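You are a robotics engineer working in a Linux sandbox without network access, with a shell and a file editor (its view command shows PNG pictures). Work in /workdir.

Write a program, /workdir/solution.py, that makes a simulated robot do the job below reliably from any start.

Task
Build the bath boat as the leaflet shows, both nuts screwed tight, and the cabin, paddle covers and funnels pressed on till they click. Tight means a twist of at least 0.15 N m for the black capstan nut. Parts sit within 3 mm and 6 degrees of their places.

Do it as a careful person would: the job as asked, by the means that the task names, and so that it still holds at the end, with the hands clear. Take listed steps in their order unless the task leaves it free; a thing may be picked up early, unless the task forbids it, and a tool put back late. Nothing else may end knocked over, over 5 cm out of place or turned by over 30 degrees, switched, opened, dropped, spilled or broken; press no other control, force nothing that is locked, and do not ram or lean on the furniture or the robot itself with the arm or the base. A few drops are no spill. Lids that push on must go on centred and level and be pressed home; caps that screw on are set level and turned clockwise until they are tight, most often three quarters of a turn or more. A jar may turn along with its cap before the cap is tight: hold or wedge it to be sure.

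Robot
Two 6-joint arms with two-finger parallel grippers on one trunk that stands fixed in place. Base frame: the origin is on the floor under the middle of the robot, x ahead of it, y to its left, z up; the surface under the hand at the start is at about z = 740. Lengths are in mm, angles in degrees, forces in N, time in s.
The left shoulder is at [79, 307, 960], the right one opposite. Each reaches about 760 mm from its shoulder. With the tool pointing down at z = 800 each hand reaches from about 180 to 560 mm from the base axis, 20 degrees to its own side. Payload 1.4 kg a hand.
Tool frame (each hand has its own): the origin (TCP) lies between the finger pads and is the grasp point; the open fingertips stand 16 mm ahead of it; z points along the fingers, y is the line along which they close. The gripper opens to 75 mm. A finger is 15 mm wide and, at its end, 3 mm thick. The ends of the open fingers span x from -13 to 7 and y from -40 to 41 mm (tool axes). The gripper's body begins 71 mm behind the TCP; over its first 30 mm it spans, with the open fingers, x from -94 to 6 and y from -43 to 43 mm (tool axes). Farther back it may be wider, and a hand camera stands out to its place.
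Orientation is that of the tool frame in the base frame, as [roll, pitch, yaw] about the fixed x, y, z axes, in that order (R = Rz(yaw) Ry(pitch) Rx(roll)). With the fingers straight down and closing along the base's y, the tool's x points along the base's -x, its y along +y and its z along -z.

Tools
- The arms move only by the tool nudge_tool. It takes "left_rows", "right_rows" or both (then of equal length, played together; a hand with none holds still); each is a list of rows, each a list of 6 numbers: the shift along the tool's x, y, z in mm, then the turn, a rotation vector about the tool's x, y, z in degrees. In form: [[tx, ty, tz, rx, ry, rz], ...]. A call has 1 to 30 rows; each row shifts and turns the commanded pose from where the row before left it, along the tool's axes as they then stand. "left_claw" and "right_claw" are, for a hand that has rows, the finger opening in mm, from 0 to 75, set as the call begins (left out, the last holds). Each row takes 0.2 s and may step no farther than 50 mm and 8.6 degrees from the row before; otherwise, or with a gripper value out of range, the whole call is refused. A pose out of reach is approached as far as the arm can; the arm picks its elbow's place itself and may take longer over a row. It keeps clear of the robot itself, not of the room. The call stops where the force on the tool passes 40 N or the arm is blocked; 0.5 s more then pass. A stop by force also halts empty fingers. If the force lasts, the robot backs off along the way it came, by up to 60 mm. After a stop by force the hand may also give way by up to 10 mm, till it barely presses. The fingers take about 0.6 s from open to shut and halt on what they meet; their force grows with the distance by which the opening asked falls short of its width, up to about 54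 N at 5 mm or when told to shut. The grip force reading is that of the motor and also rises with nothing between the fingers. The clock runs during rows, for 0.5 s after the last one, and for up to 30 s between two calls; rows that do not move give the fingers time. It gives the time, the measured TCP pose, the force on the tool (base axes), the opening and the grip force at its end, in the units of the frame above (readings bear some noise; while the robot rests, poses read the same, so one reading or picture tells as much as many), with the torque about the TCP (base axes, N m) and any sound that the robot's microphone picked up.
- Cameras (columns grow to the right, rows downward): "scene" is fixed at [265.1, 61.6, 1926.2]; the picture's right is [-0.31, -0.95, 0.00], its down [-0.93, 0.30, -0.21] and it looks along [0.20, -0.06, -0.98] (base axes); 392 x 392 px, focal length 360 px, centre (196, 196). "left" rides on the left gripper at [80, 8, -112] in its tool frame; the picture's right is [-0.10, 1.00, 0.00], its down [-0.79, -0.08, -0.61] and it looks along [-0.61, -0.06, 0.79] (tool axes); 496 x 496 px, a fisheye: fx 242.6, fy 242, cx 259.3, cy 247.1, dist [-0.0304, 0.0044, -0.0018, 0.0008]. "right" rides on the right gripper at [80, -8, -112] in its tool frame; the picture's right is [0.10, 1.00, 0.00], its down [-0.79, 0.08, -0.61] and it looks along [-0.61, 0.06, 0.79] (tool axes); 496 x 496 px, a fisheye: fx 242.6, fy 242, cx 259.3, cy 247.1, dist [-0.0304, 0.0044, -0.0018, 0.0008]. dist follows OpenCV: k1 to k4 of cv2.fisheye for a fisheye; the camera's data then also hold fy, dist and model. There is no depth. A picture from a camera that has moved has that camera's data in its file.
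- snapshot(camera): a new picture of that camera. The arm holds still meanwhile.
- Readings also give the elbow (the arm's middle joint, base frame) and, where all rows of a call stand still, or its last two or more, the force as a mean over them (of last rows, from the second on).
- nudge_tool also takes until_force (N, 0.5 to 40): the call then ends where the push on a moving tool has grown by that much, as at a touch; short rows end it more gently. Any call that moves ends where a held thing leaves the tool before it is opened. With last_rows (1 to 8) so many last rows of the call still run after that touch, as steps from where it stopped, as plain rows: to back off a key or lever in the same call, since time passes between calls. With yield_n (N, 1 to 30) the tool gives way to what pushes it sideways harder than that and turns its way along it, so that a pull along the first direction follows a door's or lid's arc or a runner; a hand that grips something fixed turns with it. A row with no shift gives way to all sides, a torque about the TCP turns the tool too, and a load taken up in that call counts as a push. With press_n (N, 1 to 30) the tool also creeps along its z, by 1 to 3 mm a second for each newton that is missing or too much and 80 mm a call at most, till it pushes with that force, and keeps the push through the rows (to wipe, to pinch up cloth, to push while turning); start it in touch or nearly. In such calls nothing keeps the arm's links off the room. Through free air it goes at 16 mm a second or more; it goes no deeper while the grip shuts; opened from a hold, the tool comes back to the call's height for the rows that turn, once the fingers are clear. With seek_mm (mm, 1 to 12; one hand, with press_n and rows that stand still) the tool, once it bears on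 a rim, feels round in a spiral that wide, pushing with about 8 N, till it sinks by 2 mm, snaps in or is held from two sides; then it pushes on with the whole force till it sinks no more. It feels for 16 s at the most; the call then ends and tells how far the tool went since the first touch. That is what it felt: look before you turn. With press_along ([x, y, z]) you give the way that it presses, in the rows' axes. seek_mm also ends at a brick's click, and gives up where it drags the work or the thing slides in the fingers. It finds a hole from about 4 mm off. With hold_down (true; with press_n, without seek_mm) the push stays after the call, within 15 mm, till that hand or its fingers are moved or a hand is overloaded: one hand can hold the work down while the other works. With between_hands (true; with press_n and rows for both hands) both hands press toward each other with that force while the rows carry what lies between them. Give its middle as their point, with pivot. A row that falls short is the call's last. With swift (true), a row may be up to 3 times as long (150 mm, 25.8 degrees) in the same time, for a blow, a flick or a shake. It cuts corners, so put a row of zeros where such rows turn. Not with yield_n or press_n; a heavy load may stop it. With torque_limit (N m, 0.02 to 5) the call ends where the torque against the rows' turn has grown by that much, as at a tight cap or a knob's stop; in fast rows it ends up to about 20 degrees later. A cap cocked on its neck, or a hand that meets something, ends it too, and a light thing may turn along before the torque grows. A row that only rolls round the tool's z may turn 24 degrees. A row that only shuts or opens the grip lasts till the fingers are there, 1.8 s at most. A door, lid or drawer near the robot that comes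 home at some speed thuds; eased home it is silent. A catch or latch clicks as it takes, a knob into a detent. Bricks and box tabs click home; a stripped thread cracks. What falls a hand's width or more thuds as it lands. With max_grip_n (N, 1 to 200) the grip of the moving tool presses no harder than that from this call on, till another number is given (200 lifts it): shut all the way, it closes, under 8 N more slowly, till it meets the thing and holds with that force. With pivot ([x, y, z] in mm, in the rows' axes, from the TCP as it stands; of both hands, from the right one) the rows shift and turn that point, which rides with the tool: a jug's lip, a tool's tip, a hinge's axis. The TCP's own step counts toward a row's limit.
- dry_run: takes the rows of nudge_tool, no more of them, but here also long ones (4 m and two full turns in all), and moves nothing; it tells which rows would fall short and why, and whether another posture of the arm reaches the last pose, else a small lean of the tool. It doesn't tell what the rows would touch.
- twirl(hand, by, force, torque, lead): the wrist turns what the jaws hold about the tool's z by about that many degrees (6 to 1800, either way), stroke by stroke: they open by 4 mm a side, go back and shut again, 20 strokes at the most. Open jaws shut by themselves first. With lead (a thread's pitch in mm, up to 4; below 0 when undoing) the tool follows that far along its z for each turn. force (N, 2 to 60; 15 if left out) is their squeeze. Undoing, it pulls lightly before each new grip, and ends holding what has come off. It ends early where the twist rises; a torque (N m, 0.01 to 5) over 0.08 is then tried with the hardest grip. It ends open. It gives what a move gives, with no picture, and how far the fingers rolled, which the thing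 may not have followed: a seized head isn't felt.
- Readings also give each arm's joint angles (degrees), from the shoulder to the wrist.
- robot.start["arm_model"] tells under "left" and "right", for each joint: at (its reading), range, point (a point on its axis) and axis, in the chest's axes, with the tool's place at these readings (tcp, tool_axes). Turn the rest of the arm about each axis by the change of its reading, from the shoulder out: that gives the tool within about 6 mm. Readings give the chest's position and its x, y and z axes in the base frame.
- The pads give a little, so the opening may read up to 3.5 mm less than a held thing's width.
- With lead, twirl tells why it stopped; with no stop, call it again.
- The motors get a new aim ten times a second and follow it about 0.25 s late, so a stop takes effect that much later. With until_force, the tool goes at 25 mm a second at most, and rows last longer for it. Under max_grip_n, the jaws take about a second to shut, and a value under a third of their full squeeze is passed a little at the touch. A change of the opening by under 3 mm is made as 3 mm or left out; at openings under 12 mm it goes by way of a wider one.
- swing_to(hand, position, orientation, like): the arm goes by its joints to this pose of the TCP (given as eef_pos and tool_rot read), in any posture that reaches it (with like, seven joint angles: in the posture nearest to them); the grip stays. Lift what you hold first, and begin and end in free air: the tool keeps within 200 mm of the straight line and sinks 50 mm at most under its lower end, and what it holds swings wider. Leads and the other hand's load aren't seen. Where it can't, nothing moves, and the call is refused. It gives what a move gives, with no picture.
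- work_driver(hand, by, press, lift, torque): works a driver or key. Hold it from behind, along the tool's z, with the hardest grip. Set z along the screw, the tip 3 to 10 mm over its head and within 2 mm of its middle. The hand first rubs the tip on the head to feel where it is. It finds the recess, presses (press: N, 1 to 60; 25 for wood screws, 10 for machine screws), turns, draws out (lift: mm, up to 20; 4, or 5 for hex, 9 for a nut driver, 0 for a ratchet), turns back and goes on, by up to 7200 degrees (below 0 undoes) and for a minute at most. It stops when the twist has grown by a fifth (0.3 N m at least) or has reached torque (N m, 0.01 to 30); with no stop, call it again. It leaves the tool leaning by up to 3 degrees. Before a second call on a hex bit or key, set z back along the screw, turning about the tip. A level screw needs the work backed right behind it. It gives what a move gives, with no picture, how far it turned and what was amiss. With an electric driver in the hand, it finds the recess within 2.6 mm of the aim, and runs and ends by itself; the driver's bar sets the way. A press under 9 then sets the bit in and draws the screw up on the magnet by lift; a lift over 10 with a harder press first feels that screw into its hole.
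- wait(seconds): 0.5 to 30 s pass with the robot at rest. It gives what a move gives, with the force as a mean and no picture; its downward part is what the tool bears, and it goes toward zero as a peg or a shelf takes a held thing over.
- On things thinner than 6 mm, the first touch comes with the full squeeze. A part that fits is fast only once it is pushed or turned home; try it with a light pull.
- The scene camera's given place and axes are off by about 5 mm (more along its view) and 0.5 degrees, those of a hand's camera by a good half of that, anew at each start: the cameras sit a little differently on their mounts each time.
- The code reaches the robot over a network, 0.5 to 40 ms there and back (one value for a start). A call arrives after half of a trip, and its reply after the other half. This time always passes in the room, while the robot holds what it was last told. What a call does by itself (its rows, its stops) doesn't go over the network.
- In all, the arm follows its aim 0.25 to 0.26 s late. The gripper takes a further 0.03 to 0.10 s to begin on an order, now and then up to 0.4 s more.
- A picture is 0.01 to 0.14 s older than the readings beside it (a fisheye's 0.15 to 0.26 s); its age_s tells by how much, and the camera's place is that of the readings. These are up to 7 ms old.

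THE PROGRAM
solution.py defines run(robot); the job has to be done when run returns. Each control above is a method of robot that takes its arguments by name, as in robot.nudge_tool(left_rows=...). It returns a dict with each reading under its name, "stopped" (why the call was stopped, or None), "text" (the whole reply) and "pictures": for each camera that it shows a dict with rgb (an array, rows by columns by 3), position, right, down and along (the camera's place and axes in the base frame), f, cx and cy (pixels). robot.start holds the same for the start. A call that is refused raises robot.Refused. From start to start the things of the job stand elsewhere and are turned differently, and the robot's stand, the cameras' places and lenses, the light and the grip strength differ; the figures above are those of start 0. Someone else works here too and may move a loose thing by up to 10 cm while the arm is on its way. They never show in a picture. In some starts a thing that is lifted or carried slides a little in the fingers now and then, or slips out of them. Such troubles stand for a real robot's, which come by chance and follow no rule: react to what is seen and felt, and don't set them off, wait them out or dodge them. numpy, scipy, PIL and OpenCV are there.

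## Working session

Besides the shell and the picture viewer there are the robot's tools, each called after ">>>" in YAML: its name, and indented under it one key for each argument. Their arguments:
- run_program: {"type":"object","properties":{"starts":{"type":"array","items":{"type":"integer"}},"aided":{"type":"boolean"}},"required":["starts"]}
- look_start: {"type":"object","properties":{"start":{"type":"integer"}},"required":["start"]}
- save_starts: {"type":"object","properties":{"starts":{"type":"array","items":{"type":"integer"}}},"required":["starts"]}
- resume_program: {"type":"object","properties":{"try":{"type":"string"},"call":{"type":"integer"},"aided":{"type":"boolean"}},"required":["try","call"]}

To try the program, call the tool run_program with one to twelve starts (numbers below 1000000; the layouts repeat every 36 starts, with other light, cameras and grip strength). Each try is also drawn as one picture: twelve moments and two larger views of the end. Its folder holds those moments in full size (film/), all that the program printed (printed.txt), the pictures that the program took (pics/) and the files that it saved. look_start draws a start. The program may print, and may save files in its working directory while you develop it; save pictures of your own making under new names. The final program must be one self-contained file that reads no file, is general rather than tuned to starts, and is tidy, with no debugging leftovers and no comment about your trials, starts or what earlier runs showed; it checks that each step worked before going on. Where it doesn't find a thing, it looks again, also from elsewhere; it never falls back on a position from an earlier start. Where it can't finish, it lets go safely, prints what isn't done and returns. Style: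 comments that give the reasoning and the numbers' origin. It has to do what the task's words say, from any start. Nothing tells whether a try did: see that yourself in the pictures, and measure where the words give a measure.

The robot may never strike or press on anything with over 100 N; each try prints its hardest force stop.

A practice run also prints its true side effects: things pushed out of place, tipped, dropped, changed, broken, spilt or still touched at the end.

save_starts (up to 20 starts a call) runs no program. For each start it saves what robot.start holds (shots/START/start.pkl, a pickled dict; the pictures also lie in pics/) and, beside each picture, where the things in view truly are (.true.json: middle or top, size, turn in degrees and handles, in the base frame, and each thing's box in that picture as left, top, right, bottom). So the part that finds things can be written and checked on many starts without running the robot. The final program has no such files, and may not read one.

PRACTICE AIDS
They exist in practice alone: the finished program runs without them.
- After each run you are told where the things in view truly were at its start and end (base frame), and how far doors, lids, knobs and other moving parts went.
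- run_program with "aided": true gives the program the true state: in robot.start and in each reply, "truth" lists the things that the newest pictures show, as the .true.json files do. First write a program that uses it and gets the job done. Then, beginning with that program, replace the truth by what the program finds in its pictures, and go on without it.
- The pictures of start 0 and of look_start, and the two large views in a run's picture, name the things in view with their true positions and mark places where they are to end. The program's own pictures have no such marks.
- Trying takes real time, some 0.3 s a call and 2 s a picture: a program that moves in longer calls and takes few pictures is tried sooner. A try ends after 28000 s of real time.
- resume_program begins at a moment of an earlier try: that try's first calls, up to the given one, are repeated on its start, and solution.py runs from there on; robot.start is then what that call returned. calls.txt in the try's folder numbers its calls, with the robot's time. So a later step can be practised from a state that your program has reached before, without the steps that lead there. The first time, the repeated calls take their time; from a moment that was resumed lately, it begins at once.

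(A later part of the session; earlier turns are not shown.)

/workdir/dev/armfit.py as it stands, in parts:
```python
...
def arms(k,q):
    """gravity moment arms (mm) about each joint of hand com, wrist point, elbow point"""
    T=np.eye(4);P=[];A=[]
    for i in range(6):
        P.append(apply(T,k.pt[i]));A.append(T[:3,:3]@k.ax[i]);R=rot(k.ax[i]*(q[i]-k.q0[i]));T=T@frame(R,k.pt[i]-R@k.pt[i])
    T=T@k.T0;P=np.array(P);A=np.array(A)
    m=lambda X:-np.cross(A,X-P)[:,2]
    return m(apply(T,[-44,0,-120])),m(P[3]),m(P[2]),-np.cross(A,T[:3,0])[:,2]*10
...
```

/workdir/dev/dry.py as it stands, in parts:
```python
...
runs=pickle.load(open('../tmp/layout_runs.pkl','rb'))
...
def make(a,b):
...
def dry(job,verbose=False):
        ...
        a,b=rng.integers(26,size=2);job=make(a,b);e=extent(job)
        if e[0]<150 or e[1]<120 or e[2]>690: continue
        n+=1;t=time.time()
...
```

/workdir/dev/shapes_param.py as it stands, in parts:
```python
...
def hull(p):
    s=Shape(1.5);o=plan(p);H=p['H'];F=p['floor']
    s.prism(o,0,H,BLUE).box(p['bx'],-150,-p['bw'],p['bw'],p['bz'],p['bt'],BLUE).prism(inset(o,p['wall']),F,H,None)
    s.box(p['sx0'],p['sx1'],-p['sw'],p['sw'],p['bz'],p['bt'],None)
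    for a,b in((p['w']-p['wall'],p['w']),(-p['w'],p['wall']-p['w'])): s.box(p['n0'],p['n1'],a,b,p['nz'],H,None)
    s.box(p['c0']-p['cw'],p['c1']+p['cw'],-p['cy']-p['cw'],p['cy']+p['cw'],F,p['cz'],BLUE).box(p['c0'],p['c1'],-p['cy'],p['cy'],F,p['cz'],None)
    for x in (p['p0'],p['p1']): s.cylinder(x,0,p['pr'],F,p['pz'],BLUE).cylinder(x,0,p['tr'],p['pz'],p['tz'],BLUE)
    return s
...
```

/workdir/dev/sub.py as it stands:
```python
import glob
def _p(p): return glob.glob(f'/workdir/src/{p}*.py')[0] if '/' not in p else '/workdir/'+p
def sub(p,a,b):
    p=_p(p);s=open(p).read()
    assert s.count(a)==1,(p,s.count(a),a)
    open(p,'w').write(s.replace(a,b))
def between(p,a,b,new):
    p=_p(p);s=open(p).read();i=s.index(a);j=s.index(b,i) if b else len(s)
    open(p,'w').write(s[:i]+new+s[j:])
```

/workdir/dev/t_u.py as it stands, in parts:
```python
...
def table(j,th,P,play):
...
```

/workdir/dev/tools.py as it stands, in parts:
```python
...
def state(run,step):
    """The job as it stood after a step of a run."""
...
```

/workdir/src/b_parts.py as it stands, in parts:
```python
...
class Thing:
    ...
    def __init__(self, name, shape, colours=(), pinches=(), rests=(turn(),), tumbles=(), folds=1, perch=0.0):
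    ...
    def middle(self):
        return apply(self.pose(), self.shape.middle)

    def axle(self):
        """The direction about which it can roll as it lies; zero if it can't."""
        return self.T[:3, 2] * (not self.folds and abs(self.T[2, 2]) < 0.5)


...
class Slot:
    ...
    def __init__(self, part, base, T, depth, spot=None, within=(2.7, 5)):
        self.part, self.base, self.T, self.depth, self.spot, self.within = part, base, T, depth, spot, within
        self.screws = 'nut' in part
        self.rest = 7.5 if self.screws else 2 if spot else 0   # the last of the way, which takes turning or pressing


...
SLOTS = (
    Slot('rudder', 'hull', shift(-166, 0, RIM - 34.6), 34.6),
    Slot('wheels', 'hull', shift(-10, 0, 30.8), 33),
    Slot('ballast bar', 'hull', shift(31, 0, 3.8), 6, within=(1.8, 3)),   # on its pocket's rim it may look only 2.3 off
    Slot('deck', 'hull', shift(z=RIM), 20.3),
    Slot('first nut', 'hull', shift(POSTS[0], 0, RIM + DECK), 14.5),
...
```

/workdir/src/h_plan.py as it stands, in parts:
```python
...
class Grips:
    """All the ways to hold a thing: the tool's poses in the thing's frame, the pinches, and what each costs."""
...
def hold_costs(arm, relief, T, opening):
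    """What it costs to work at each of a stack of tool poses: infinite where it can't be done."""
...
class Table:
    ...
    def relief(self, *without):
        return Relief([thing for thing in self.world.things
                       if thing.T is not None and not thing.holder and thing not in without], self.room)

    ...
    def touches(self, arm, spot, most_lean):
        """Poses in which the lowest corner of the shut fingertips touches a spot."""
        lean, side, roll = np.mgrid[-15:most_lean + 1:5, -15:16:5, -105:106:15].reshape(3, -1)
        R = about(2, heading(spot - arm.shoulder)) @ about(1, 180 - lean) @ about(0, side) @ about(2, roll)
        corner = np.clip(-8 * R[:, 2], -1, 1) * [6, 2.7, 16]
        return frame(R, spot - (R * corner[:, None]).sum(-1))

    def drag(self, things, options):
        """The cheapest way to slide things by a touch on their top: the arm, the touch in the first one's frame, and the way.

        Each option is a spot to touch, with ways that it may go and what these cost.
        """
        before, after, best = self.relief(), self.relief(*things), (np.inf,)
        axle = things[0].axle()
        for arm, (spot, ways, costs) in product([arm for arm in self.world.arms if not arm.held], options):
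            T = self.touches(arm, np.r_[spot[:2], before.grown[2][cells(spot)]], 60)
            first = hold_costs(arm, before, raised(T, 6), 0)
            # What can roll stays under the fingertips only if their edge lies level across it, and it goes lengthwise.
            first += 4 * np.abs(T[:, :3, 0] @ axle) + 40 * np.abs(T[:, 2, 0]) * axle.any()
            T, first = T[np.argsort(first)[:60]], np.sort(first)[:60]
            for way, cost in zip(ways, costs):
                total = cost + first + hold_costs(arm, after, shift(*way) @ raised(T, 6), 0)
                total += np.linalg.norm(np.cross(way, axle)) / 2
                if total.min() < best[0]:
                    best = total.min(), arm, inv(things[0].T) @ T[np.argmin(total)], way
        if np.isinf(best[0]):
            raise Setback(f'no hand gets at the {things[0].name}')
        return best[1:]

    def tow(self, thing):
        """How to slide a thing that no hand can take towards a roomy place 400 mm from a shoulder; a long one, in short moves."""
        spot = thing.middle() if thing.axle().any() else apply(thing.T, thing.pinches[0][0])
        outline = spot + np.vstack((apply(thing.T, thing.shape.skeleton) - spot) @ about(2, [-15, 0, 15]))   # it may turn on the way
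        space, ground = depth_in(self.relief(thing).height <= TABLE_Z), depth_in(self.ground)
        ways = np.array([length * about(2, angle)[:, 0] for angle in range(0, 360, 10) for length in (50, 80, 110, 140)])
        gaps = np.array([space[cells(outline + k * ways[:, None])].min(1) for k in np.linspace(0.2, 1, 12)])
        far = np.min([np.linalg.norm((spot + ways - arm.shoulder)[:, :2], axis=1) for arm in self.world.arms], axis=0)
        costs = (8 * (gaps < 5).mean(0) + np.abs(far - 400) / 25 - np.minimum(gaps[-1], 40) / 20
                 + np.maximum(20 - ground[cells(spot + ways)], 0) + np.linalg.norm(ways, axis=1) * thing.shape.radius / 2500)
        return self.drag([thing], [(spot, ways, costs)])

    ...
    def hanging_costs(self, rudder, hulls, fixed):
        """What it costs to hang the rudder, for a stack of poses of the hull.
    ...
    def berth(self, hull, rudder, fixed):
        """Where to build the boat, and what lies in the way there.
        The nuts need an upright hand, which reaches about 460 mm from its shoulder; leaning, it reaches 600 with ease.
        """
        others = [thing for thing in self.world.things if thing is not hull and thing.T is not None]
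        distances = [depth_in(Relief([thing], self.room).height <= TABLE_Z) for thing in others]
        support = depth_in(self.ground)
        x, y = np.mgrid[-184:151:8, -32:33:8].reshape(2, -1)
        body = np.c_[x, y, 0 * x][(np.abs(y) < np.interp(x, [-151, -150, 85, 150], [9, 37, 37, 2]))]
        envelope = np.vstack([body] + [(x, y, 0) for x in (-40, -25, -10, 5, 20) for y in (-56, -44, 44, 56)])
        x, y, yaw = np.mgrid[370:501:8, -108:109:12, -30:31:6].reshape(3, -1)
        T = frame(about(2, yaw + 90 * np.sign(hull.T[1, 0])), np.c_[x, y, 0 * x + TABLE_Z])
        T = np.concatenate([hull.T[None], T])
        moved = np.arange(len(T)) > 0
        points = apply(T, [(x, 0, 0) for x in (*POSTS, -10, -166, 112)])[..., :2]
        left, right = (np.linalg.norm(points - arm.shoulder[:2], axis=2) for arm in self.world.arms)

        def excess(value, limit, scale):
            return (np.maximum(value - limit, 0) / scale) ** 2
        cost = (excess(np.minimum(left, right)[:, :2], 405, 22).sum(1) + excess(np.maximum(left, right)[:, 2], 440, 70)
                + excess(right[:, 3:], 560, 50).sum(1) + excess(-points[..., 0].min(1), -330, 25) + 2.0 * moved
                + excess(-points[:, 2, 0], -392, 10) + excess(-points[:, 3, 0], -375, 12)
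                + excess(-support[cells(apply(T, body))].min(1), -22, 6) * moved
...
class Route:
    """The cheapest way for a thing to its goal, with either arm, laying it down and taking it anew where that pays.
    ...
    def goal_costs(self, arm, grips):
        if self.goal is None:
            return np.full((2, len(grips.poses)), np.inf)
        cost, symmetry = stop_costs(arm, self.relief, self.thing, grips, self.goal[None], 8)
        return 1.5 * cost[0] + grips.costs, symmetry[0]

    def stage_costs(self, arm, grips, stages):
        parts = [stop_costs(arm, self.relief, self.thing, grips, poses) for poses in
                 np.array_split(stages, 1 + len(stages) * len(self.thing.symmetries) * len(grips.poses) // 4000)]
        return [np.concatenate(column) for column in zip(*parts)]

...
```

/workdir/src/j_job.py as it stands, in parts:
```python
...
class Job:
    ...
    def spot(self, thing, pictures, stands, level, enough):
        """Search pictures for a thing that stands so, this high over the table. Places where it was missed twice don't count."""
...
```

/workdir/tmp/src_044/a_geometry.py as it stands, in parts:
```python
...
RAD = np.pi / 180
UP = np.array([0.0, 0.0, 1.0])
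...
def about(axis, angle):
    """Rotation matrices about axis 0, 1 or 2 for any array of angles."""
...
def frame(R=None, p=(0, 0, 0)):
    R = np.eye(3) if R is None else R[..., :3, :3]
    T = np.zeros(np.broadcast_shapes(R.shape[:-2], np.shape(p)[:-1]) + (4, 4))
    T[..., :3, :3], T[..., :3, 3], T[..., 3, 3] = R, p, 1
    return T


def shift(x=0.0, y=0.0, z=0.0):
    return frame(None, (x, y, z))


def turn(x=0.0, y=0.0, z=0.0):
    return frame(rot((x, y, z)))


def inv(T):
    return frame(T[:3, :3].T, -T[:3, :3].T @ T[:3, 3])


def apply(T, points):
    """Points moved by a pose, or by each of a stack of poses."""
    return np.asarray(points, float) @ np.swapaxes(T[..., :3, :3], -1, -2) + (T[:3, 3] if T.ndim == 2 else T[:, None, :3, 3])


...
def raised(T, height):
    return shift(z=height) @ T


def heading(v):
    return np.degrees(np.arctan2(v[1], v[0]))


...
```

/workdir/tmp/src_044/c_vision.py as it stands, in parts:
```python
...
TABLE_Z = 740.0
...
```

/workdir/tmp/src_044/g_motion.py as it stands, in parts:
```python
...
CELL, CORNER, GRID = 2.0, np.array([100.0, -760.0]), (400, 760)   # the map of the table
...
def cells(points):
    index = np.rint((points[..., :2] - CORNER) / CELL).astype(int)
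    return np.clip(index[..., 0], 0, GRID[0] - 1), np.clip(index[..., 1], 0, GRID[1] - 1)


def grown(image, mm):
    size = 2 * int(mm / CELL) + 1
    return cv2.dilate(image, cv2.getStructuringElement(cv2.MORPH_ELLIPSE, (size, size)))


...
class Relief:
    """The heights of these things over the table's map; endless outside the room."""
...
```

```bash
cd /workdir/dev; export OMP_NUM_THREADS=1; cat > dry_real.py <<'E'
from dry import *
import dry as D,io,contextlib
D.SLOTS=SLOTS[:1]
for a in range(26):
    job=make(a,a);t=time.time()
    with contextlib.redirect_stdout(io.StringIO()): out,bad=dry(job,True)
    m=state(runs[a],1).moored
    print(a,m[:2,3].round(),round(heading(m[:,0])),round(time.time()-t),' '.join(out),*['   BAD '+x for x in bad],flush=True)
E
sed -i 's/if e\[0\]<150 or e\[1\]<120 or e\[2\]>690: continue/if e[0]<178 or e[1]<130 or e[2]>720: continue/' dry.py
(python3 dry.py 5 40 > ../tmp/dry1.txt 2>&1 &); python3 dry_real.py; (python3 dry.py 6 30 > ../tmp/dry2.txt 2>&1 &)
```

```text
0 [409.  12.] 78 17 moor[410.   0.]84:l0,r0 rudder[ 622. -433.]:r18,l13,l9
1 [386.  -1.] -96 9 moor[386.   0.]-96:r0,l0 rudder[219. -71.]:r16,r9
2 [387.  12.] 90 13 moor[386.  12.]90:l0,r0,l0 rudder[ 469. -169.]:r12,l8
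3 [401.  37.] 84 6 moor[410.  36.]84:r0,l0 rudder[ 340. -244.]:r11,l7
4 [394.  13.] 84 6 moor[394.  12.]90:r0,l0 rudder[305. -52.]:l11,l7
5 [402. -13.] -90 21 moor[402. -12.]-90:r1,l0 rudder[301. -10.]:r19,r16,r8
6 [395.  -0.] -84 7 moor[402.   0.]-90:l0,l0 rudder[667. -96.]:r17,r8
7 [394. -24.] -84 14 moor[410. -24.]-84:r0,l0,l0 rudder[312.  50.]:l12,l9
8 [410. -12.] -84 8 moor[410. -12.]-84:r1,l3 rudder[ 586. -357.]:r11,r7
9 [384. -13.] -102 5 moor[386. -12.]-102:l0 rudder[ 412. -214.]:r10,r7
10 [386.   1.] -96 3 moor[386.   0.]-96:l0 rudder[ 196. -306.]:r17s36
11 [394.  13.] 84 5 moor[394.  12.]90:r0 rudder[ 369. -581.]:r16,l13,l9
12 [403. -12.] -84 5 moor[410. -12.]-84:l0 rudder[ 428. -253.]:r11,r7
13 [393.  -0.] -84 6 moor[394.   0.]-90:l0,l0 rudder[268.  -4.]:r12,r9
14 [386. -25.] -96 3 moor[386. -24.]-96:r0 rudder[ 307. -294.]:r8
15 [386. -36.] -108 33 moor[386. -36.]-108:l1,r0,r0,l0 rudder[ 645. -351.]:tow,r13,l7
16 [386. -48.] 120 14 moor[386. -48.]120:r0,l0 rudder[ 637. -247.]:r12,r7
17 [402. -33.] -84 14 moor[402. -36.]-84:r1,r0,r1 rudder[ 367. -229.]:r12,r8
18 [ 388. -137.] -98 4 moor[ 388. -137.]-98: rudder[ 340. -598.]:r10,r7
19 [410. -12.] -84 14 moor[410. -12.]-84:r0,l0,r1 rudder[ 765. -342.]:tow,r24s36,r10,r7
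20 [407.  25.] -98 3 moor[394. -12.]-90:l0 rudder[ 573. -189.]:r13s-12
21 [395.   9.] 96 19 moor[394.  12.]96:r1,l0 rudder[ 729. -133.]:tow,r23s-36,l9,l6
22 [395. -35.] -96 5 moor[394. -36.]-96:r0 rudder[ 274. -246.]:r10,r6
23 [401. -11.] -90 16 moor[402. -12.]-90:r1,l0,l0 rudder[ 355. -249.]:r9,r6
24 [393.  61.] 84 18 moor[394.  12.]90:r1,r0,l0 rudder[ 607. -370.]:r14,l10,l7
25 [394. -11.] -90 13 moor[394. -12.]-90:l1,l0,l0,l0 rudder[ 589. -467.]:r13,r7
```

```bash
cd /workdir; cat src/d_arm.py; sed -n 108,190p src/g_motion.py
```

```text
from a_geometry import *

# ----------------------------------------------------------------------- arm
# Link lengths and joint ranges are those of robot.start["arm_model"]. The joints are yaw, shoulder,
# elbow, wrist pitch, wrist yaw and roll, with the right arm's signs for both arms.

UPPER_ARM, FOREARM, CRANK, WRIST = 264.0, 252.2, 13.76, 74.0
WRIST_TO_TCP = np.array([44.0, 0.0, 166.0])
DOWN = np.diag([-1.0, 1.0, -1.0])
# Inside the ranges by some degrees; the elbow also keeps off straight, and off folding the hand onto the arm.
LOWEST, HIGHEST = np.array([-100, -40, 30, -85, 8, -115]), np.array([100, 112, 148, 85, 172, 115])
STIFFNESS = np.array([1.4, 1.4, 1.4, 0.175, 0.175, 0.175])   # N m per degree: the readings while pressing
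DEAD_BAND = np.array([0.17, 0.75, 0.6, 0.65, 0.55, 0.35])   # degrees by which friction holds each joint back
RUN_UP = 0.7      # degrees of travel that take up a dead band even twice as wide
YAW_PLAY = 0.17   # degrees by which the arm trails its yaw motor, as the hand's camera shows


class Setback(Exception):
    """A step didn't come out as planned; the caller looks again and starts it anew."""


class OutOfReach(Setback):
    """No hand can work at that place on the boat, as the boat lies now."""


class Arm:
    """One arm. Joint readings are called q; pose() and the moves use true poses, by way of the calibration."""

    def __init__(self, robot, side):
        self.robot, self.side, self.sign = robot, side, 1 if side == 'left' else -1
        model, chest = robot.start['arm_model'][side], np.array(robot.start['chest position'])
        self.shoulder = chest + [model['point'][0][0], model['point'][0][1], model['point'][1][2]]
        # Six joint offsets, then the sag of the links in degrees per 100 mm of lever; the World refines them.
        self.calibration = np.array([0, 0, 0, 0, 0, 0, 0.1, 0.3, 0.4, 0.8, 1.2])
        self.base = np.array([0, 0, 0, 0, -0.9, 0.0])   # the twist by which the whole arm stands off, at the shoulder
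        self.parked = np.array([12.0 * self.sign, -8, 95, 80, 90, 0])
        self.wobble = np.zeros(6)   # what the calibration leaves unexplained at the present pose
        self.lag = np.array([[0.3, 0.7, 0.5, 0.55, 0.45, 0.3]] * 2)   # friction's dead band, backward and forward
        self.play, self.travelled = 0.0, 0.0
        self.clicks, self.clashes = 0, 0   # how often a click was heard, and how often the other arm was in the way
        self.held, self.pinch, self.span, self.planned = None, None, None, None
        self.aimed, self.failed = None, []   # the pose at which it works now, and those at which that went wrong
        self.q = self.inverse(self.read_pose(robot.start))
        self.read(robot.start)
        self.command = self.q
        picture = robot.start['pictures'][side]
        axes = Rotation.from_matrix(np.c_[picture['right'], picture['down'], picture['along']]).as_matrix()
        self.mount = inv(self.read_pose(robot.start)) @ frame(axes, picture['position'])

    # ---- kinematics

    def chain(self, q):
        """The tool's pose, and a point on and the direction of each joint's axis."""
        Z, pitch = about(2, q[..., 0]), q[..., 1] + q[..., 2] + q[..., 3]
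        points = [self.shoulder + 0 * Z[..., 0], self.shoulder + 20 * Z[..., 0]]
        for length, angle in ((UPPER_ARM, q[..., 1]), (FOREARM, q[..., 1] + q[..., 2] - CRANK), (WRIST, pitch)):
            points.append(points[-1] + length * (Z @ about(1, angle))[..., 2])
        wrist = Z @ about(1, pitch)
        R = wrist @ about(0, q[..., 4] - 90) @ about(2, q[..., 5])
        axes = [Z[..., 2], Z[..., 1], Z[..., 1], Z[..., 1], wrist[..., 0], R[..., 2]]
        return frame(R, points[-1] + R @ WRIST_TO_TCP), np.stack(points + points[-1:], -2), np.stack(axes, -2)

    def forward(self, q):
        return self.chain(q)[0]

    def inverse(self, T):
        """Joints for a pose or a stack of poses. Out of reach, the elbow comes out straight."""
        R = T[..., :3, :3]
        W = T[..., :3, 3] - R @ WRIST_TO_TCP - self.shoulder
        yaw = np.arctan2(W[..., 1], W[..., 0]) / RAD
        R = about(2, -yaw) @ R
        pitch = np.arctan2(R[..., 0, 2], R[..., 2, 2]) % (2 * np.pi)
        out, up = np.hypot(W[..., 0], W[..., 1]) - 20 - WRIST * np.sin(pitch), W[..., 2] - WRIST * np.cos(pitch)
        bend = np.arccos(np.clip((out ** 2 + up ** 2 - UPPER_ARM ** 2 - FOREARM ** 2) / (2 * UPPER_ARM * FOREARM), -1, 1))
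        shoulder = (np.arctan2(out, up) - np.arctan2(FOREARM * np.sin(bend), UPPER_ARM + FOREARM * np.cos(bend))) / RAD
        elbow = bend / RAD + CRANK
        return np.stack([yaw, shoulder, elbow, pitch / RAD - shoulder - elbow, 90 - np.arcsin(R[..., 1, 2].clip(-1, 1)) / RAD,
                         np.arctan2(R[..., 1, 0], R[..., 1, 1]) / RAD], -1)

    def jacobian(self, q, point=None):
        """The twist of the TCP (or of a point that rides with the tool) per degree of each joint."""
        T, points, axes = self.chain(q)
        return np.vstack([cross(axes, (T[:3, 3] if point is None else point) - points).T * RAD, axes.T])

    def error_terms(self, q):
        """The matrix that turns the calibration into true minus read joint angles."""
        T, points, axes = self.chain(q)
        hand = T[..., :3, 3] - T[..., :3, :3] @ [44.0, 0, 120]
        moments = -cross(axes, hand[..., None, :] - points)[..., 2] / 100
        terms = np.zeros(q.shape + (11,))
        terms[..., :6] = np.eye(6)
        terms[..., 1, 7] = UPPER_ARM * np.sin(q[..., 1] * RAD) / 100
        for joint, column in ((1, 6), (2, 8), (3, 9), (4, 10)):
            terms[..., joint, column] = moments[..., joint]
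        return terms

    def true_joints(self, q):
        return q + self.error_terms(q) @ self.calibration

    def footing(self):
        return twisted(shift(*self.shoulder), self.base) @ shift(*-self.shoulder)

    def pose_at(self, q):
        return self.footing() @ self.forward(self.true_joints(q))

    def joints_for(self, T):
        """The readings at which the tool truly is at T."""
        true = self.inverse(inv(self.footing()) @ T)
        q = true - self.error_terms(true) @ self.calibration
        return true - self.error_terms(q) @ self.calibration

    @staticmethod
    def margin(q):
        return np.minimum(q - LOWEST, HIGHEST - q).min(-1)

    def pose(self):
        return twisted(self.pose_at(self.q + self.play * np.eye(6)[0]), self.wobble)

    # ---- calls

    def read_pose(self, reply):
        return frame(Rotation.from_euler('xyz', reply[self.side + '_tool_rot'], degrees=True).as_matrix(),
                     reply[self.side + '_eef_pos'])

    def listen(self, reply):
        self.clicks += any(word in str(reply.get('heard')) for word in ('snap', 'click'))

    def read(self, reply):
        q = self.inverse(self.read_pose(reply))
        self.play = np.clip(self.play - (q - self.q)[0], -YAW_PLAY, YAW_PLAY)
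        self.travelled += np.abs(q - self.q).max()
        self.q, self.opening, self.reply = q, reply[self.side + '_grip_width'], reply
        self.listen(reply)
        self.force = np.array(reply.get(self.side + '_mean force', reply[self.side + '_force']))
        self.torque = reply[self.side + '_torque']

    def swing(self, q):
        """Go by the joints. This sets the commanded pose outright, so it also brings my copy of it in step."""
        T = self.forward(q)
        try:
            self.read(self.robot.swing_to(hand=self.side, position=T[:3, 3].tolist(),
                                          orientation=Rotation.from_matrix(T[:3, :3]).as_euler('xyz', degrees=True).tolist()))
        except self.robot.Refused:
            return
        self.command = self.q if self.reply['stopped'] else q

    def follow(self, path, claw=None, speed=1.0, rest=2, **options):
        """Lead the command through a list of joint angles. Raises Setback if the robot cuts the call short.

        The arm trails by 0.25 s and a picture is as old again, so the last rows stand still.
        """
        steps = [self.command]
        for q in list(path) + list(path[-1:]) * rest:
            a, n = steps[-1], 1
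            while True:
                part = a + (q - a) * np.linspace(0, 1, n + 1)[:, None]
                T = self.forward(part)
                far = np.linalg.norm(np.diff(T[:, :3, 3], axis=0), axis=1).max() / 48
                turned = np.arccos(np.clip(((T[1:, :3, :3] * T[:-1, :3, :3]).sum((1, 2)).min() - 1) / 2, -1, 1)) / RAD / 8.3
                if max(far, turned) <= speed:
                    break
                n = max(n + 1, int(n * max(far, turned) / speed))
            steps += list(part[1:])
        T = self.forward(np.array(steps))
        rows = [np.r_[D[:3, 3], rotvec(D)].tolist() for D in (inv(a) @ b for a, b in zip(T, T[1:]))]
        if claw is not None:
            options[self.side + '_claw'] = float(np.clip(claw, 0, 75))
        for i in range(0, len(rows), 30):
            try:
                self.read(self.robot.nudge_tool(**{self.side + '_rows': rows[i:i + 30]}, **options))
            except self.robot.Refused as refusal:
                raise Setback(f'a move was refused ({refusal})')
            self.command = steps[min(i + 30, len(rows))]
            if self.reply['stopped']:
                self.command = self.q
                raise Setback(self.reply['stopped'])
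            if 'as far as the arm can' in self.reply['text']:
                self.command, self.clashes = self.q, self.clashes + ('other arm' in self.reply['text'])
                self.swing(self.q)
                raise Setback('the arm fell short')
            if self.held and self.opening < 1.5:
                raise Setback(f'the {self.held.name} slipped out of the fingers')
        lead = self.command - self.q
        if np.abs(np.array(steps)[:, 0] - self.q[0]).max() > 2:   # after a long way the last direction decides
            self.play = -YAW_PLAY * np.clip(lead[0] / 0.15, -1, 1)

    def spring(self, q, force):
        """By how much the command must lead the joints for the fingertips to press straight down.

        A command that merely went deeper would push sideways as well, since the wrist is the softest.
        """
        return self.jacobian(q, apply(self.forward(q), (0, 0, 16)))[2] / RAD * -force / 1000 / STIFFNESS

    def push(self, start, force):
        """Wind up to a force, from the command at which the tool touched."""
        self.follow(list(np.linspace(self.command, start + self.spring(self.q, force), 5)[1:]))

    def grip(self, opening, **options):
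        self.follow([self.command], claw=opening, rest=1, **options)

    # ---- moves

    def aim(self, T):
        """Like joints_for, but allowing for the wobble and the yaw's play: for goals close by."""
        q = self.joints_for(twisted(T, -self.wobble))
        way = q[0] - self.q[0] - self.play
        q[0] -= self.play if abs(way) < 0.04 else -YAW_PLAY * np.sign(way)
        return q

    def step_to(self, T, point=None, slack=0.15, learn=True, **options):
        """One straight move. Each joint that has to move is led by its dead band; the others are left alone."""
        here = self.pose()
        twist = twist_to(here, T)
        n = int(max(np.linalg.norm(twist[:3]) / 12, np.linalg.norm(twist[3:]) / 4)) + 1
        path = [self.aim(twisted(here, twist * (i + 1) / n)) for i in range(n)]
        if learn and self.margin(np.array(path)).min() < -3:
            raise Setback('out of reach')
        worth = np.maximum(np.linalg.norm(self.jacobian(self.q, point)[:3], axis=0), 1.5)   # mm per degree
        start, before, lead, commands = self.q, self.q, self.command - self.q, []
        for q in np.clip(path, LOWEST - 3, HIGHEST + 3):
            moves = np.abs(q - before) * worth > slack
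            lead = np.where(moves, np.where(q > before, self.lag[1], -self.lag[0]), lead)
            before = np.where(moves, q, before)
            commands.append(before + lead)
        self.follow(commands, **options)
        if learn and self.force[2] < 3:   # unhindered, a joint that was told to move ends at the edge of its dead band
            for j in np.flatnonzero(before != start):
                way = int(lead[j] > 0)
                seen = (self.command - self.q)[j] * np.sign(lead[j])
                self.lag[way, j] = np.clip(0.25 * self.lag[way, j] + 0.75 * seen, 0.1, 1.5)

    def way_down(self, T, aside=(0, 0, 0)):
        """The way that each joint is to go in a stroke down onto T.

        Joints that have no part in the stroke are dragged all the same, so that they land alike each time.
        It then begins some mm off the vertical: as near to aside as may be.
        """
        q, above = self.joints_for(np.array([T, raised(T, 6)]))
        ways = np.where(np.abs(q - above) > 0.1, np.sign(q - above), list(product((1, -1), repeat=6)))
        return ways[np.argmin(np.linalg.norm(RUN_UP * ways @ self.jacobian(q)[:2].T + aside[:2], axis=1))]

    def come_down(self, T, way, lead):
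        """Rise, and come down onto T with every joint dragged along at the edge of its dead band.

        lead is by how much the command is expected to end ahead of the joints. Returns by how much it did.
        """
        q, above = (self.joints_for(twisted(raised(T, height), -self.wobble)) for height in (0, 6))
        q[0], above[0] = q[0] + YAW_PLAY * way[0], above[0] + YAW_PLAY * way[0]
        top = above + lead - way * (2 * DEAD_BAND + RUN_UP)
        self.follow([top] * 2 + list(np.linspace(top, above + lead, 4)[1:]) + list(np.linspace(above, q, 4)[1:] + lead))
        self.play = -YAW_PLAY * way[0]
        return self.command - self.q

    def go_on(self, drop, way):
        """Carry a stroke on downward. Joints that have no part in that get slack, so that they stay."""
        change = self.inverse(raised(self.forward(self.true_joints(self.q)), -drop)) - self.true_joints(self.q)
        slack = np.where(np.abs(change) < 0.1, -way * DEAD_BAND, 0)
        self.follow(list(self.command + slack + np.outer([1 / 3, 2 / 3, 1], change)))

    def sweep(self, T, angle=0.0, force=0.0, **options):
        """Go straight to T, turning by an angle about the vertical on the way, and pressing down till the end."""
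        start = self.pose()
        twist = twist_to(start, frame(rot(-angle * UP) @ T[:3, :3], T[:3, 3]))
        path = self.joints_for(np.array([
            twisted(twisted(start, k * twist - self.wobble), np.r_[0, 0, 0, k * angle * UP])
            for k in np.linspace(0, 1, int(max(abs(angle) / 7.5, np.linalg.norm(twist[:3]) / 6)) + 2)]))
        lead, commands = 0.0, [self.command] * (2 if 'claw' in options else 0)
        for before, q in zip(path, path[1:]):
            lead = np.where(np.abs(q - before) > 0.05, np.sign(q - before) * DEAD_BAND, lead)
            commands.append(q + lead + self.spring(q, force))
        self.follow(commands + [path[-1] + lead], rest=1, **options)

    def settle(self, T, tolerance=1.0, point=(0, 0, 10), turn_tolerance=1.0, tries=5):
        """Bring the tool to T, judged at a point given in the tool's frame, unless it comes to bear on something."""
        goal = apply(T, point)
        for _ in range(tries):
            here = self.pose()
            miss = apply(here, point) - goal
            if (np.linalg.norm(miss * [1, 1, 0.6]) < tolerance
                    and np.linalg.norm(twist_to(here, T)[3:]) < turn_tolerance):
                return
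            self.step_to(T, goal, slack=0.4 * tolerance)
            if self.force[2] > 8:
                return
def way_to(arm, relief, goal):
    """The joints' path to a pose: up as far as the things along the way call for, across by the joints, and down."""
    start, end = arm.q, arm.joints_for(goal)
    count = int(np.abs((end - start) * [1, 1, 1, 1, 1, 0.6]).max() / 3.5) + 2
    T = arm.pose_at(np.linspace(start, end, count))
    if relief.leaflet is not None:
        T = skirting(arm, relief.leaflet, T)
    points = load_points(arm, T)
    lowest = points[..., 2].min(1)
    lack = np.minimum(20 - relief.over(points, 14), TABLE_Z + 150 - lowest)   # the finished boat is 127 mm high
    if np.linalg.norm((T[-1] - T[0])[:2, 3]) > 80:   # a part may have been moved unseen; the tallest stands 53 mm high
        lack = np.maximum(lack, TABLE_Z + 68 - lowest)
    lift = np.maximum((lowest + lack).max() - lowest, 0) * (lack.max() > 0)
    T[1:-1, 0, 3] += np.maximum(SHELF + 60 - points[1:-1, :, 0].min(1), 0)

    def upright(pose, height):
        return [raised(pose, h) for h in np.linspace(0, height, int(height / 20) + 2)]
    poses = np.array(upright(T[0], lift[0])[1:] + [raised(*pair) for pair in zip(T[1:-1], lift[1:-1])]
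                     + upright(T[-1], lift[-1])[::-1])
    path, wanted = np.clip(arm.joints_for(poses), LOWEST, HIGHEST), load_points(arm, poses)[..., 2].min(1)
    for _ in range(12):   # where the joints don't get as high with that posture of the hand, the shoulder makes up for it
        path[:, 1] -= np.maximum(wanted - load_points(arm, arm.pose_at(path))[..., 2].min(1), 0) / 12
    return path


def travel(arm, relief, goal, claw=None):
    arm.follow(way_to(arm, relief, goal), claw, speed=0.7 if arm.held else 1.0)


def viewpoints(arm, target, distance, count=800):
    """Tool poses from which the camera sees the target from that distance, just beyond the fingertips."""
    pitch, side, roll = np.random.default_rng(0).uniform((130, -30, -100), (200, 30, 100), (count, 3)).T
    R = about(2, heading(target - arm.shoulder) + 0 * roll) @ about(1, pitch) @ about(0, side) @ about(2, roll)
    T = frame(R, target - R @ apply(arm.mount, distance * unit([0, -0.4, 1])))
    return T[arm.margin(arm.joints_for(T)) > 4]


def vantage(world, relief, arm, base, poses):
    """A path for the idle arm to where its camera sees the part in this arm's hand go onto its base, or None.

    One camera can't tell depth to a millimetre, so the two lines of sight should cross at right angles.
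    The idle arm keeps 62 mm from this one in all of its poses, of which the first is the one to be seen;
    more if the robot has found that too little.
    """
    watcher, thing = world.other(arm), arm.held
    apart = 62 + 20 * (arm.clashes + watcher.clashes)
    target = apply(poses[0] @ thing.T, thing.shape.middle)
    busy = cKDTree(arm_points(arm, np.array(poses)).reshape(-1, 3))

    def clear(T):
        return np.isinf(busy.query(arm_points(watcher, T), distance_upper_bound=apart)[0]).all(1)
    q = np.random.default_rng(0).uniform(LOWEST + 3, HIGHEST - 3, (60000, 6))
    q[:, 0] = heading(target - watcher.shoulder) + 20 * watcher.sign + 0.4 * q[:, 0]
    T = watcher.pose_at(q[np.abs(q[:, 1:4].sum(1) - 150) < 55])
    camera = T @ watcher.mount
    sight = target - camera[:, :3, 3]
    crossing = np.linalg.norm(np.cross(unit(sight), unit(target - (poses[0] @ arm.mount)[:3, 3])), axis=1)
    merit = crossing * np.minimum(-unit(sight)[:, 2], 0.5) / np.maximum(np.linalg.norm(sight, axis=1), 170)
    merit *= ((unit(sight) * camera[:, :3, 2]).sum(1) > 0.78) & (T[:, 2, 3] > TABLE_Z + 40)
    k = np.argsort(-merit)[:min(1200, (merit > 0).sum())]
    k = k[relief.admits(watcher, T[k]) & (relief.over(fingers_at(T[k], 75), 14) > 25) & clear(T[k])
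          & (apply(T[k], BODY_POINTS)[..., 0].min(1) > 190)]
    k = k[::1 + len(k) // 160][:80]
    scene = [(thing.shape, poses[0] @ thing.T), (base.shape, base.T)]
    scene += [(shape, poses[0]) for shape in (world.fingers_of(arm), HAND_BODY, HAND_CAMERA)]
    scene += [(other.shape, other.T) for other in world.things if other.T is not None and other not in (thing, base)
              and np.linalg.norm(other.middle() - target) < other.shape.radius + 100]
    own = [(shape, inv(watcher.mount)) for shape in (world.fingers_of(watcher), HAND_BODY)]
    lens = world.lenses[watcher.side]
    notes = {}   # dbg
    for i in k:   # the length of outline that would show, of the part and of its base
        lens.T = camera[i]
        seen = [(shape, inv(lens.T) @ pose) for shape, pose in scene]
        lengths = [Edges(lens, *seen[n], own + seen[:n] + seen[n + 1:], 4).weight.sum() + 1 for n in (0, 1)]
        merit[i] *= min(lengths) / (min(lengths) + 100)
        notes[i] = np.round(lengths)   # dbg
    for i in k[np.argsort(-merit[k])][:30]:
        path = way_to(watcher, relief, T[i])
        if clear(watcher.pose_at(path)).all():
            print('   vantage', len(k), notes[i], crossing[i].round(2), int(np.linalg.norm(sight[i])), int(-sight[i, 2]))   # dbg
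            return path
    print('   no vantage', len(k))   # dbg
    return None
```

```bash
sleep 575; cd /workdir; cat tmp/dry?.txt | grep -c moor
```

```text
27
```

```bash
sleep 575; cd /workdir; cat tmp/dry?.txt | grep -c moor
```

```text
47
```

```bash
sleep 570; cd /workdir; cat tmp/dry?.txt | grep -c moor; cat tmp/dry?.txt | grep "SB\|BAD\|Error\|tow,tow,tow" | cut -c1-330
```

```text
68
24 5 [223. 260. 688.] 132 moor[394. -12.]96:l0,l0,r3,l4,l0 wheels[448. 212.]:SB,SB,SB green cover[536. 743.]:l17s-24,l3 roof[720. 493.]:tow,l8,l2 
   BAD wheels [448. 212.]: no hand can bring the wheels to its place ['SB', 'SB', 'SB']
14 16 [360. 311. 712.] 89 moor[394. -12.]-90:l0,r0,l0 second nut[748. 484.]:l0,SB,SB,SB cabin[ 608. -287.]:r17s-12,r6,r0 
   BAD second nut [748. 484.]: the second nut gets no nearer to its place ['l0', 'SB', 'SB', 'SB']
20 3 [191. 157. 597.] 64 moor[386.  60.]-90:r0,l0 rudder[585.  16.]:SB,moor[386.  60.]-90,SB,moor[386.  60.]-90,SB 
   BAD rudder [585.  16.]: no hand can bring the rudder to its place ['SB', 'moor[386.  60.]-90', 'SB', 'moor[386.  60.]-90', 'SB']
```

```bash
cd /workdir/dev; export OMP_NUM_THREADS=1; cat > t1.py <<'E'
from dry import *
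import dry as D
S=SLOTS;D.SLOTS=();ims=[]
for a,b in((24,5),(14,16),(20,3)):
    job=make(a,b);print(dry(job,True))
    img=np.zeros(GRID+(3,),np.uint8);img[job.table.room]=60;img[job.table.ground]=(120,120,120);img[job.table.reserved]=(200,120,120);img[job.table.relief().height>740]=(0,160,255)
    ims.append(cv2.resize(img[::-1,::-1],None,fx=.55,fy=.55))
cv2.imwrite('../tmp/m.png',np.hstack(ims))
thing=job.part['rudder'];H=job.part['hull'].T;goal=H@S[0].T;G=Grips(thing)
print(job.table.hanging_costs(thing,H[None],[job.part[n] for n in('holder','leaflet','deck')]))
r=Route.__new__(Route)
try: r.__init__(job.table,thing,G,goal)
except Setback as e: print(e)
ang=np.round(np.arctan2(G.poses[:,1,2],-G.poses[:,2,2])/RAD)
gc=np.array([r.goal_costs(x,G)[0] for x in r.arms])
cost=np.array([r.stage_costs(x,G,r.stages)[0] for x in r.arms]).min(1)
for k in np.flatnonzero(np.isfinite(gc.min(0))&(ang<=-30)):
    p=apply(inv(G.poses[k]),G.middles[k])
    print('  ',ang[k],p.round(1),'cam up' if G.poses[k,2,0]>0 else 'cam down',gc[:,k].round(1),cost[:,k].round(1))
print((shift(0,1.7,42.7)@turn(z=-90) @ turn(y=130) @ shift(z=-13.5)).round(2))
E
python3 t1.py
```

```text
(['moor[394. -12.]96:l0,l0,r3,l4,l0'], [])
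(['moor[394. -12.]-90:l0,r0,l0'], [])
(['moor[386.  60.]-90:r0,l0'], [])
[inf]
no hand can bring the rudder to its place
   -30.0 [ 0.   0.  13.5] cam down [3.6 inf] [inf inf]
[[-0.    1.    0.   -0.  ]
 [ 0.64  0.   -0.77 12.04]
 [-0.77  0.   -0.64 51.38]
 [ 0.    0.    0.    1.  ]]
```

View /workdir/tmp/m.png

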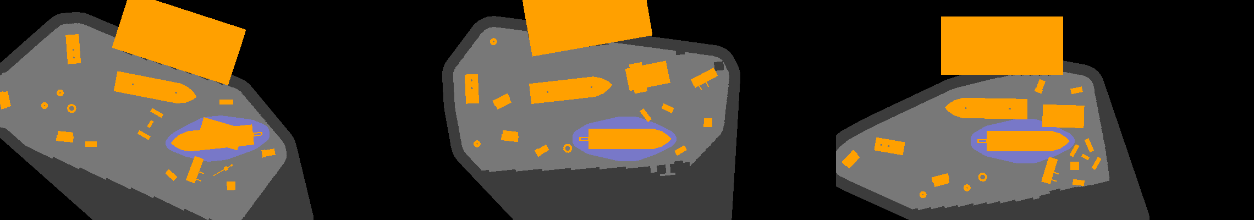

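```bash
cd /workdir/dev; export OMP_NUM_THREADS=1; cat > e1.py <<'E'
from sub import sub, between
sub('h_plan', "np.clip(self.hanging_costs(rudder, T, fixed), 4, 40))", "np.clip(self.hanging_costs(rudder, T, fixed), 4, 150))")
sub('h_plan', "np.array([50 if thing in fixed else 1.5", "np.array([200 if thing in fixed else 1.5")
sub('h_plan', "        best = np.argmin(cost)\n", "        best = np.argmin(cost)\n        print('   berth', cost[best].round(1))   # dbg\n")
E
python3 e1.py; cat > t1.py <<'E'
from dry import *
import dry as D
S=SLOTS;ims=[]
for a,b in((20,3),(24,5)):
    job=make(a,b);print(dry(job,True))
D.SLOTS=()
job=make(14,16);t=job.part['second nut'];arm=job.world.arms[0]
sp=apply(t.T,t.pinches[0][0]);print(sp,np.linalg.norm((sp-arm.shoulder)[:2]),job.part['leaflet'].T[:2,3])
T=raised(job.table.touches(arm,sp+6*UP,60),6)
print(hold_costs(arm,Relief([],np.ones(GRID,bool)),T,0).min(),hold_costs(arm,Relief([],job.table.room),T,0).min(),hold_costs(arm,job.table.relief(),T,0).min())
print(job.table.relief().grown[2][cells(sp)])
E
python3 t1.py
```

```text
   berth 157.5
   berth 154.0
   berth 154.0
   screw left 80 180 3.0493198129638754 3.75
   screw right 135 180 3.1246572227940246 3.75
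(['moor[386.  60.]-90:r0,l0', 'rudder[585.  16.]:SB,moor[386.  60.]-90,SB,moor[386.  60.]-90,SB', 'wheels[ 328. -148.]:r0', 'ballast bar[ 370. -162.]:r1', 'deck[505. 213.]:l1', 'first nut[216. 282.]:l1', 'second nut[191. 442.]:l3', 'cabin[276. -27.]:l12,l7,l0', 'green cover[244. 378.]:l8,l4', 'red cover[319. 704.]:l3', 'roof[367. 564.]:l1', 'first funnel[ 570. -116.]:r9,l4', 'second funnel[ 235. -123.]:l6', 'wheelhouse[ 296. -109.]:r1', 'life ring[255. 226.]:l2', 'mast[ 500. -115.]:r0'], ["rudder [585.  16.]: no hand can bring the rudder to its place ['SB', 'moor[386.  60.]-90', 'SB', 'moor[386.  60.]-90', 'SB']"])
   berth 210.6
   screw right 130 180 3.051475071375094 3.75
   screw left 65 180 3.0570510867085647 3.75
(['moor[394. -12.]96:l0,l0,r3,l4,l0', 'rudder[ 343. -217.]:l13,l8', 'wheels[448. 212.]:SB,SB,SB', 'ballast bar[529. -63.]:r7,r2', 'deck[575. 192.]:l7,l1', 'first nut[561. 540.]:l2', 'second nut[515. 597.]:l1', 'cabin[279.  42.]:l12,l7,l0', 'green cover[536. 743.]:l17s-24,l3', 'red cover[402. 523.]:l4', 'roof[720. 493.]:tow,l8,l2', 'first funnel[376. 428.]:l4', 'second funnel[262. 137.]:l5', 'wheelhouse[223. -81.]:l2', 'life ring[505. 498.]:l5', 'mast[280. -52.]:l8,l5'], ["wheels [448. 212.]: no hand can bring the wheels to its place ['SB', 'SB', 'SB']"])
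[747.7  484.15 752.88] 711.7059812466186 [735. 125.]
1.5610931187971149 1.5610931187971149 1.5610931187971149
740.0
```

```bash
cd /workdir/dev; export OMP_NUM_THREADS=1; cat > e1.py <<'E'
from sub import sub, between
sub('h_plan', """        x, y, yaw = np.mgrid[370:501:8, -108:109:12, -30:31:6].reshape(3, -1)
        T = frame(about(2, yaw + 90 * np.sign(hull.T[1, 0])), np.c_[x, y, 0 * x + TABLE_Z])
        T = np.concatenate([hull.T[None], T])
        moved = np.arange(len(T)) > 0
""", """        x, y, yaw, bow = np.mgrid[370:501:8, -108:109:12, -30:31:6, -90:91:180].reshape(4, -1)
        T = np.concatenate([hull.T[None], frame(about(2, bow + yaw), np.c_[x, y, 0 * x + TABLE_Z])])
        moved, turned_round = np.arange(len(T)) > 0, T[:, 1, 0] * hull.T[1, 0] < 0
""")
sub('h_plan', """                + np.clip(self.hanging_costs(rudder, T, fixed), 4, 150))""", """                + np.clip(self.hanging_costs(rudder, T, fixed), 4, 150) + 20 * turned_round)""")
sub('h_plan', "np.r_[spot[:2], before.grown[2][cells(spot)]]", "np.r_[spot[:2], max(spot[2], before.grown[2][cells(spot)])]")
sub('h_plan', """        spot = thing.middle() if thing.axle().any() else apply(thing.T, thing.pinches[0][0])
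""", """        spot = apply(thing.T, thing.pinches[0][0]) if thing.folds else thing.middle()
        if not thing.folds and not thing.axle().any():   # the fingertips bridge its hole
            spot[2] = apply(thing.T, thing.shape.corners)[:, 2].max()
""")
E
python3 e1.py; cat > t1.py <<'E'
from dry import *
import dry as D
S=SLOTS;ims=[]
for a,b in((20,3),(14,16)):
    job=make(a,b);print(dry(job,True))
D.SLOTS=()
for a in range(26):
    job=make(a,a);h=job.part['hull'];b,bl=job.table.berth(h,job.part['rudder'],[job.part[n] for n in('holder','leaflet','deck')])
    if b is not None and b[1,0]*h.T[1,0]<0: print(a,'turned')
E
python3 t1.py | tr -d '\n'; cat ../tmp/dry?.txt | cut -d: -f2- | tr ' ' '\n' | grep -o "]:.*" | grep "tow\|s[-0-9]" | wc -l
```

```text
   berth 33.5   screw right 140 180 3.08026540856511 3.75   screw left 80 180 3.0499446350449415 3.75(['moor[378.  72.]90:r1,r1,l0', 'rudder[585.  16.]:l13,l8', 'wheels[232.  92.]:l1', 'ballast bar[ 370. -162.]:r1', 'deck[505. 213.]:l1', 'first nut[216. 282.]:l2', 'second nut[191. 442.]:l2', 'cabin[256. -16.]:l12,l7,l0', 'green cover[244. 378.]:l6,l2', 'red cover[319. 704.]:l7,l4', 'roof[367. 564.]:l1', 'first funnel[ 570. -116.]:l12', 'second funnel[ 235. -123.]:l5', 'wheelhouse[ 296. -109.]:l0', 'life ring[255. 226.]:l3', 'mast[ 500. -115.]:r3'], [])   berth 9.0   screw left 65 180 3.0498515802884762 3.75   screw right 135 180 3.0525452926738605 3.75(['moor[394. -12.]-90:l0,r0,l0', 'rudder[352. 308.]:l16,r12,r8', 'wheels[616. -41.]:l3', 'ballast bar[480. -69.]:r2', 'deck[574. 202.]:l2', 'first nut[376. 544.]:l0', 'second nut[748. 484.]:tow,l3', 'cabin[ 608. -287.]:r17s-12,r6,r0', 'green cover[404. 424.]:l4', 'red cover[530. 453.]:l2', 'roof[576. 563.]:l6,l2', 'first funnel[ 505. -149.]:r8,l5', 'second funnel[ 352.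 -196.]:r7,r4', 'wheelhouse[ 453. -296.]:r0', 'life ring[360. 215.]:l2', 'mast[ 657. -120.]:r4'], [])   berth 8.6   berth 7.9   berth 9.7   berth 8.6   berth 7.5   berth 7.6   berth 7.8   berth 9.5   berth 8.4   berth 6.4   berth 6.4   berth 6.0   berth 6.4   berth 7.6   berth 6.4   berth 12.5   berth 8.0   berth 10.6   berth 6.6   berth 9.4   berth 6.0   berth 7.6   berth 6.9   berth 9.1   berth 9.0   berth 10.548
```

```bash
cd /workdir/dev; export OMP_NUM_THREADS=1; pkill -f dry.py; cat tail_sab.py | head -12; cat tail_steps.py; grep -n "def _wrap" -A10 spy.py
```

```text
exec(open('/workdir/dev/tail_steps.py').read())
_attempt=attempt;N=int(os.getcwd().split('start')[-1]) if 'start' in os.getcwd() else -1
def displace(job,name,move):
    th=job.part[name];T0=th.T;job.boat.remove(th);h=job.hands
    hold=Route(job.table,th,Grips(th),T0).first_hold();h.pick(th,hold);arm=hold.arm
    H=job.part['hull'].T;T=H@move@inv(H)@T0@inv(th.T)
    arm.settle(raised(T0@inv(th.T),45),3);arm.settle(raised(T,45),3);arm.settle(raised(T,2),2);h.release(arm)
    job.world.tie(th,job.part['hull'],T0,[0.3]*6);job.boat.append(th);print('  DISPLACED',name)
def attempt(job,s):
    if s.part=='wheels' and N in (114,116,40): displace(job,'rudder',shift(-25,35,0))
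    _attempt(job,s)
DONE=set()
exec(open('/workdir/dev/spy.py').read())
class TooLong(BaseException): pass
def _guard(*a,**k):
    if REC[0].n>1900 or len(FAILED)>0 and REC[0].n>FN[0]+60: raise TooLong()
_wrap(World,'look',_guard)
def attempt(job,s):
    if job.part[s.base] not in job.boat: print('  SKIPPED');return
    try:
        while s in job.left: job.persist(job.advance)
        report(job,s)
    except Setback as e:
        print('  FAILED',s.part,e);FAILED.append(s.part);job.left[:]=[x for x in job.left if x is not s];FN[0]=FN[0] or REC[0].n
        job.hands.regroup()
        job.persist(job.withdraw)
FAILED=[];FN=[0]
def steps_of(job):
    return [('survey',lambda:(job.survey(),job.take_stock())),('moor',lambda:job.persist(job.moor))]+[(s.part,lambda s=s:attempt(job,s)) for s in SLOTS]+[('end',lambda:job.persist(job.withdraw))]
def run(robot): drive(robot,steps_of,int(open('/workdir/dev/last').read()));print('failed',FAILED)
6:def _wrap(cls,name,before=None,after=None):
7-    f=getattr(cls,name)
8-    def g(self,*a,**k):
9-        if before: before(self,*a,**k)
10-        r=f(self,*a,**k)
11-        if after: after(self,r,*a,**k)
12-        return r
13-    setattr(cls,name,g)
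14-_seen=[]
15-def _obs(w,r,p,thing=None,*a,**k):
16-    if thing is None or getattr(p,'n',None)!=REC[0].n: return
```

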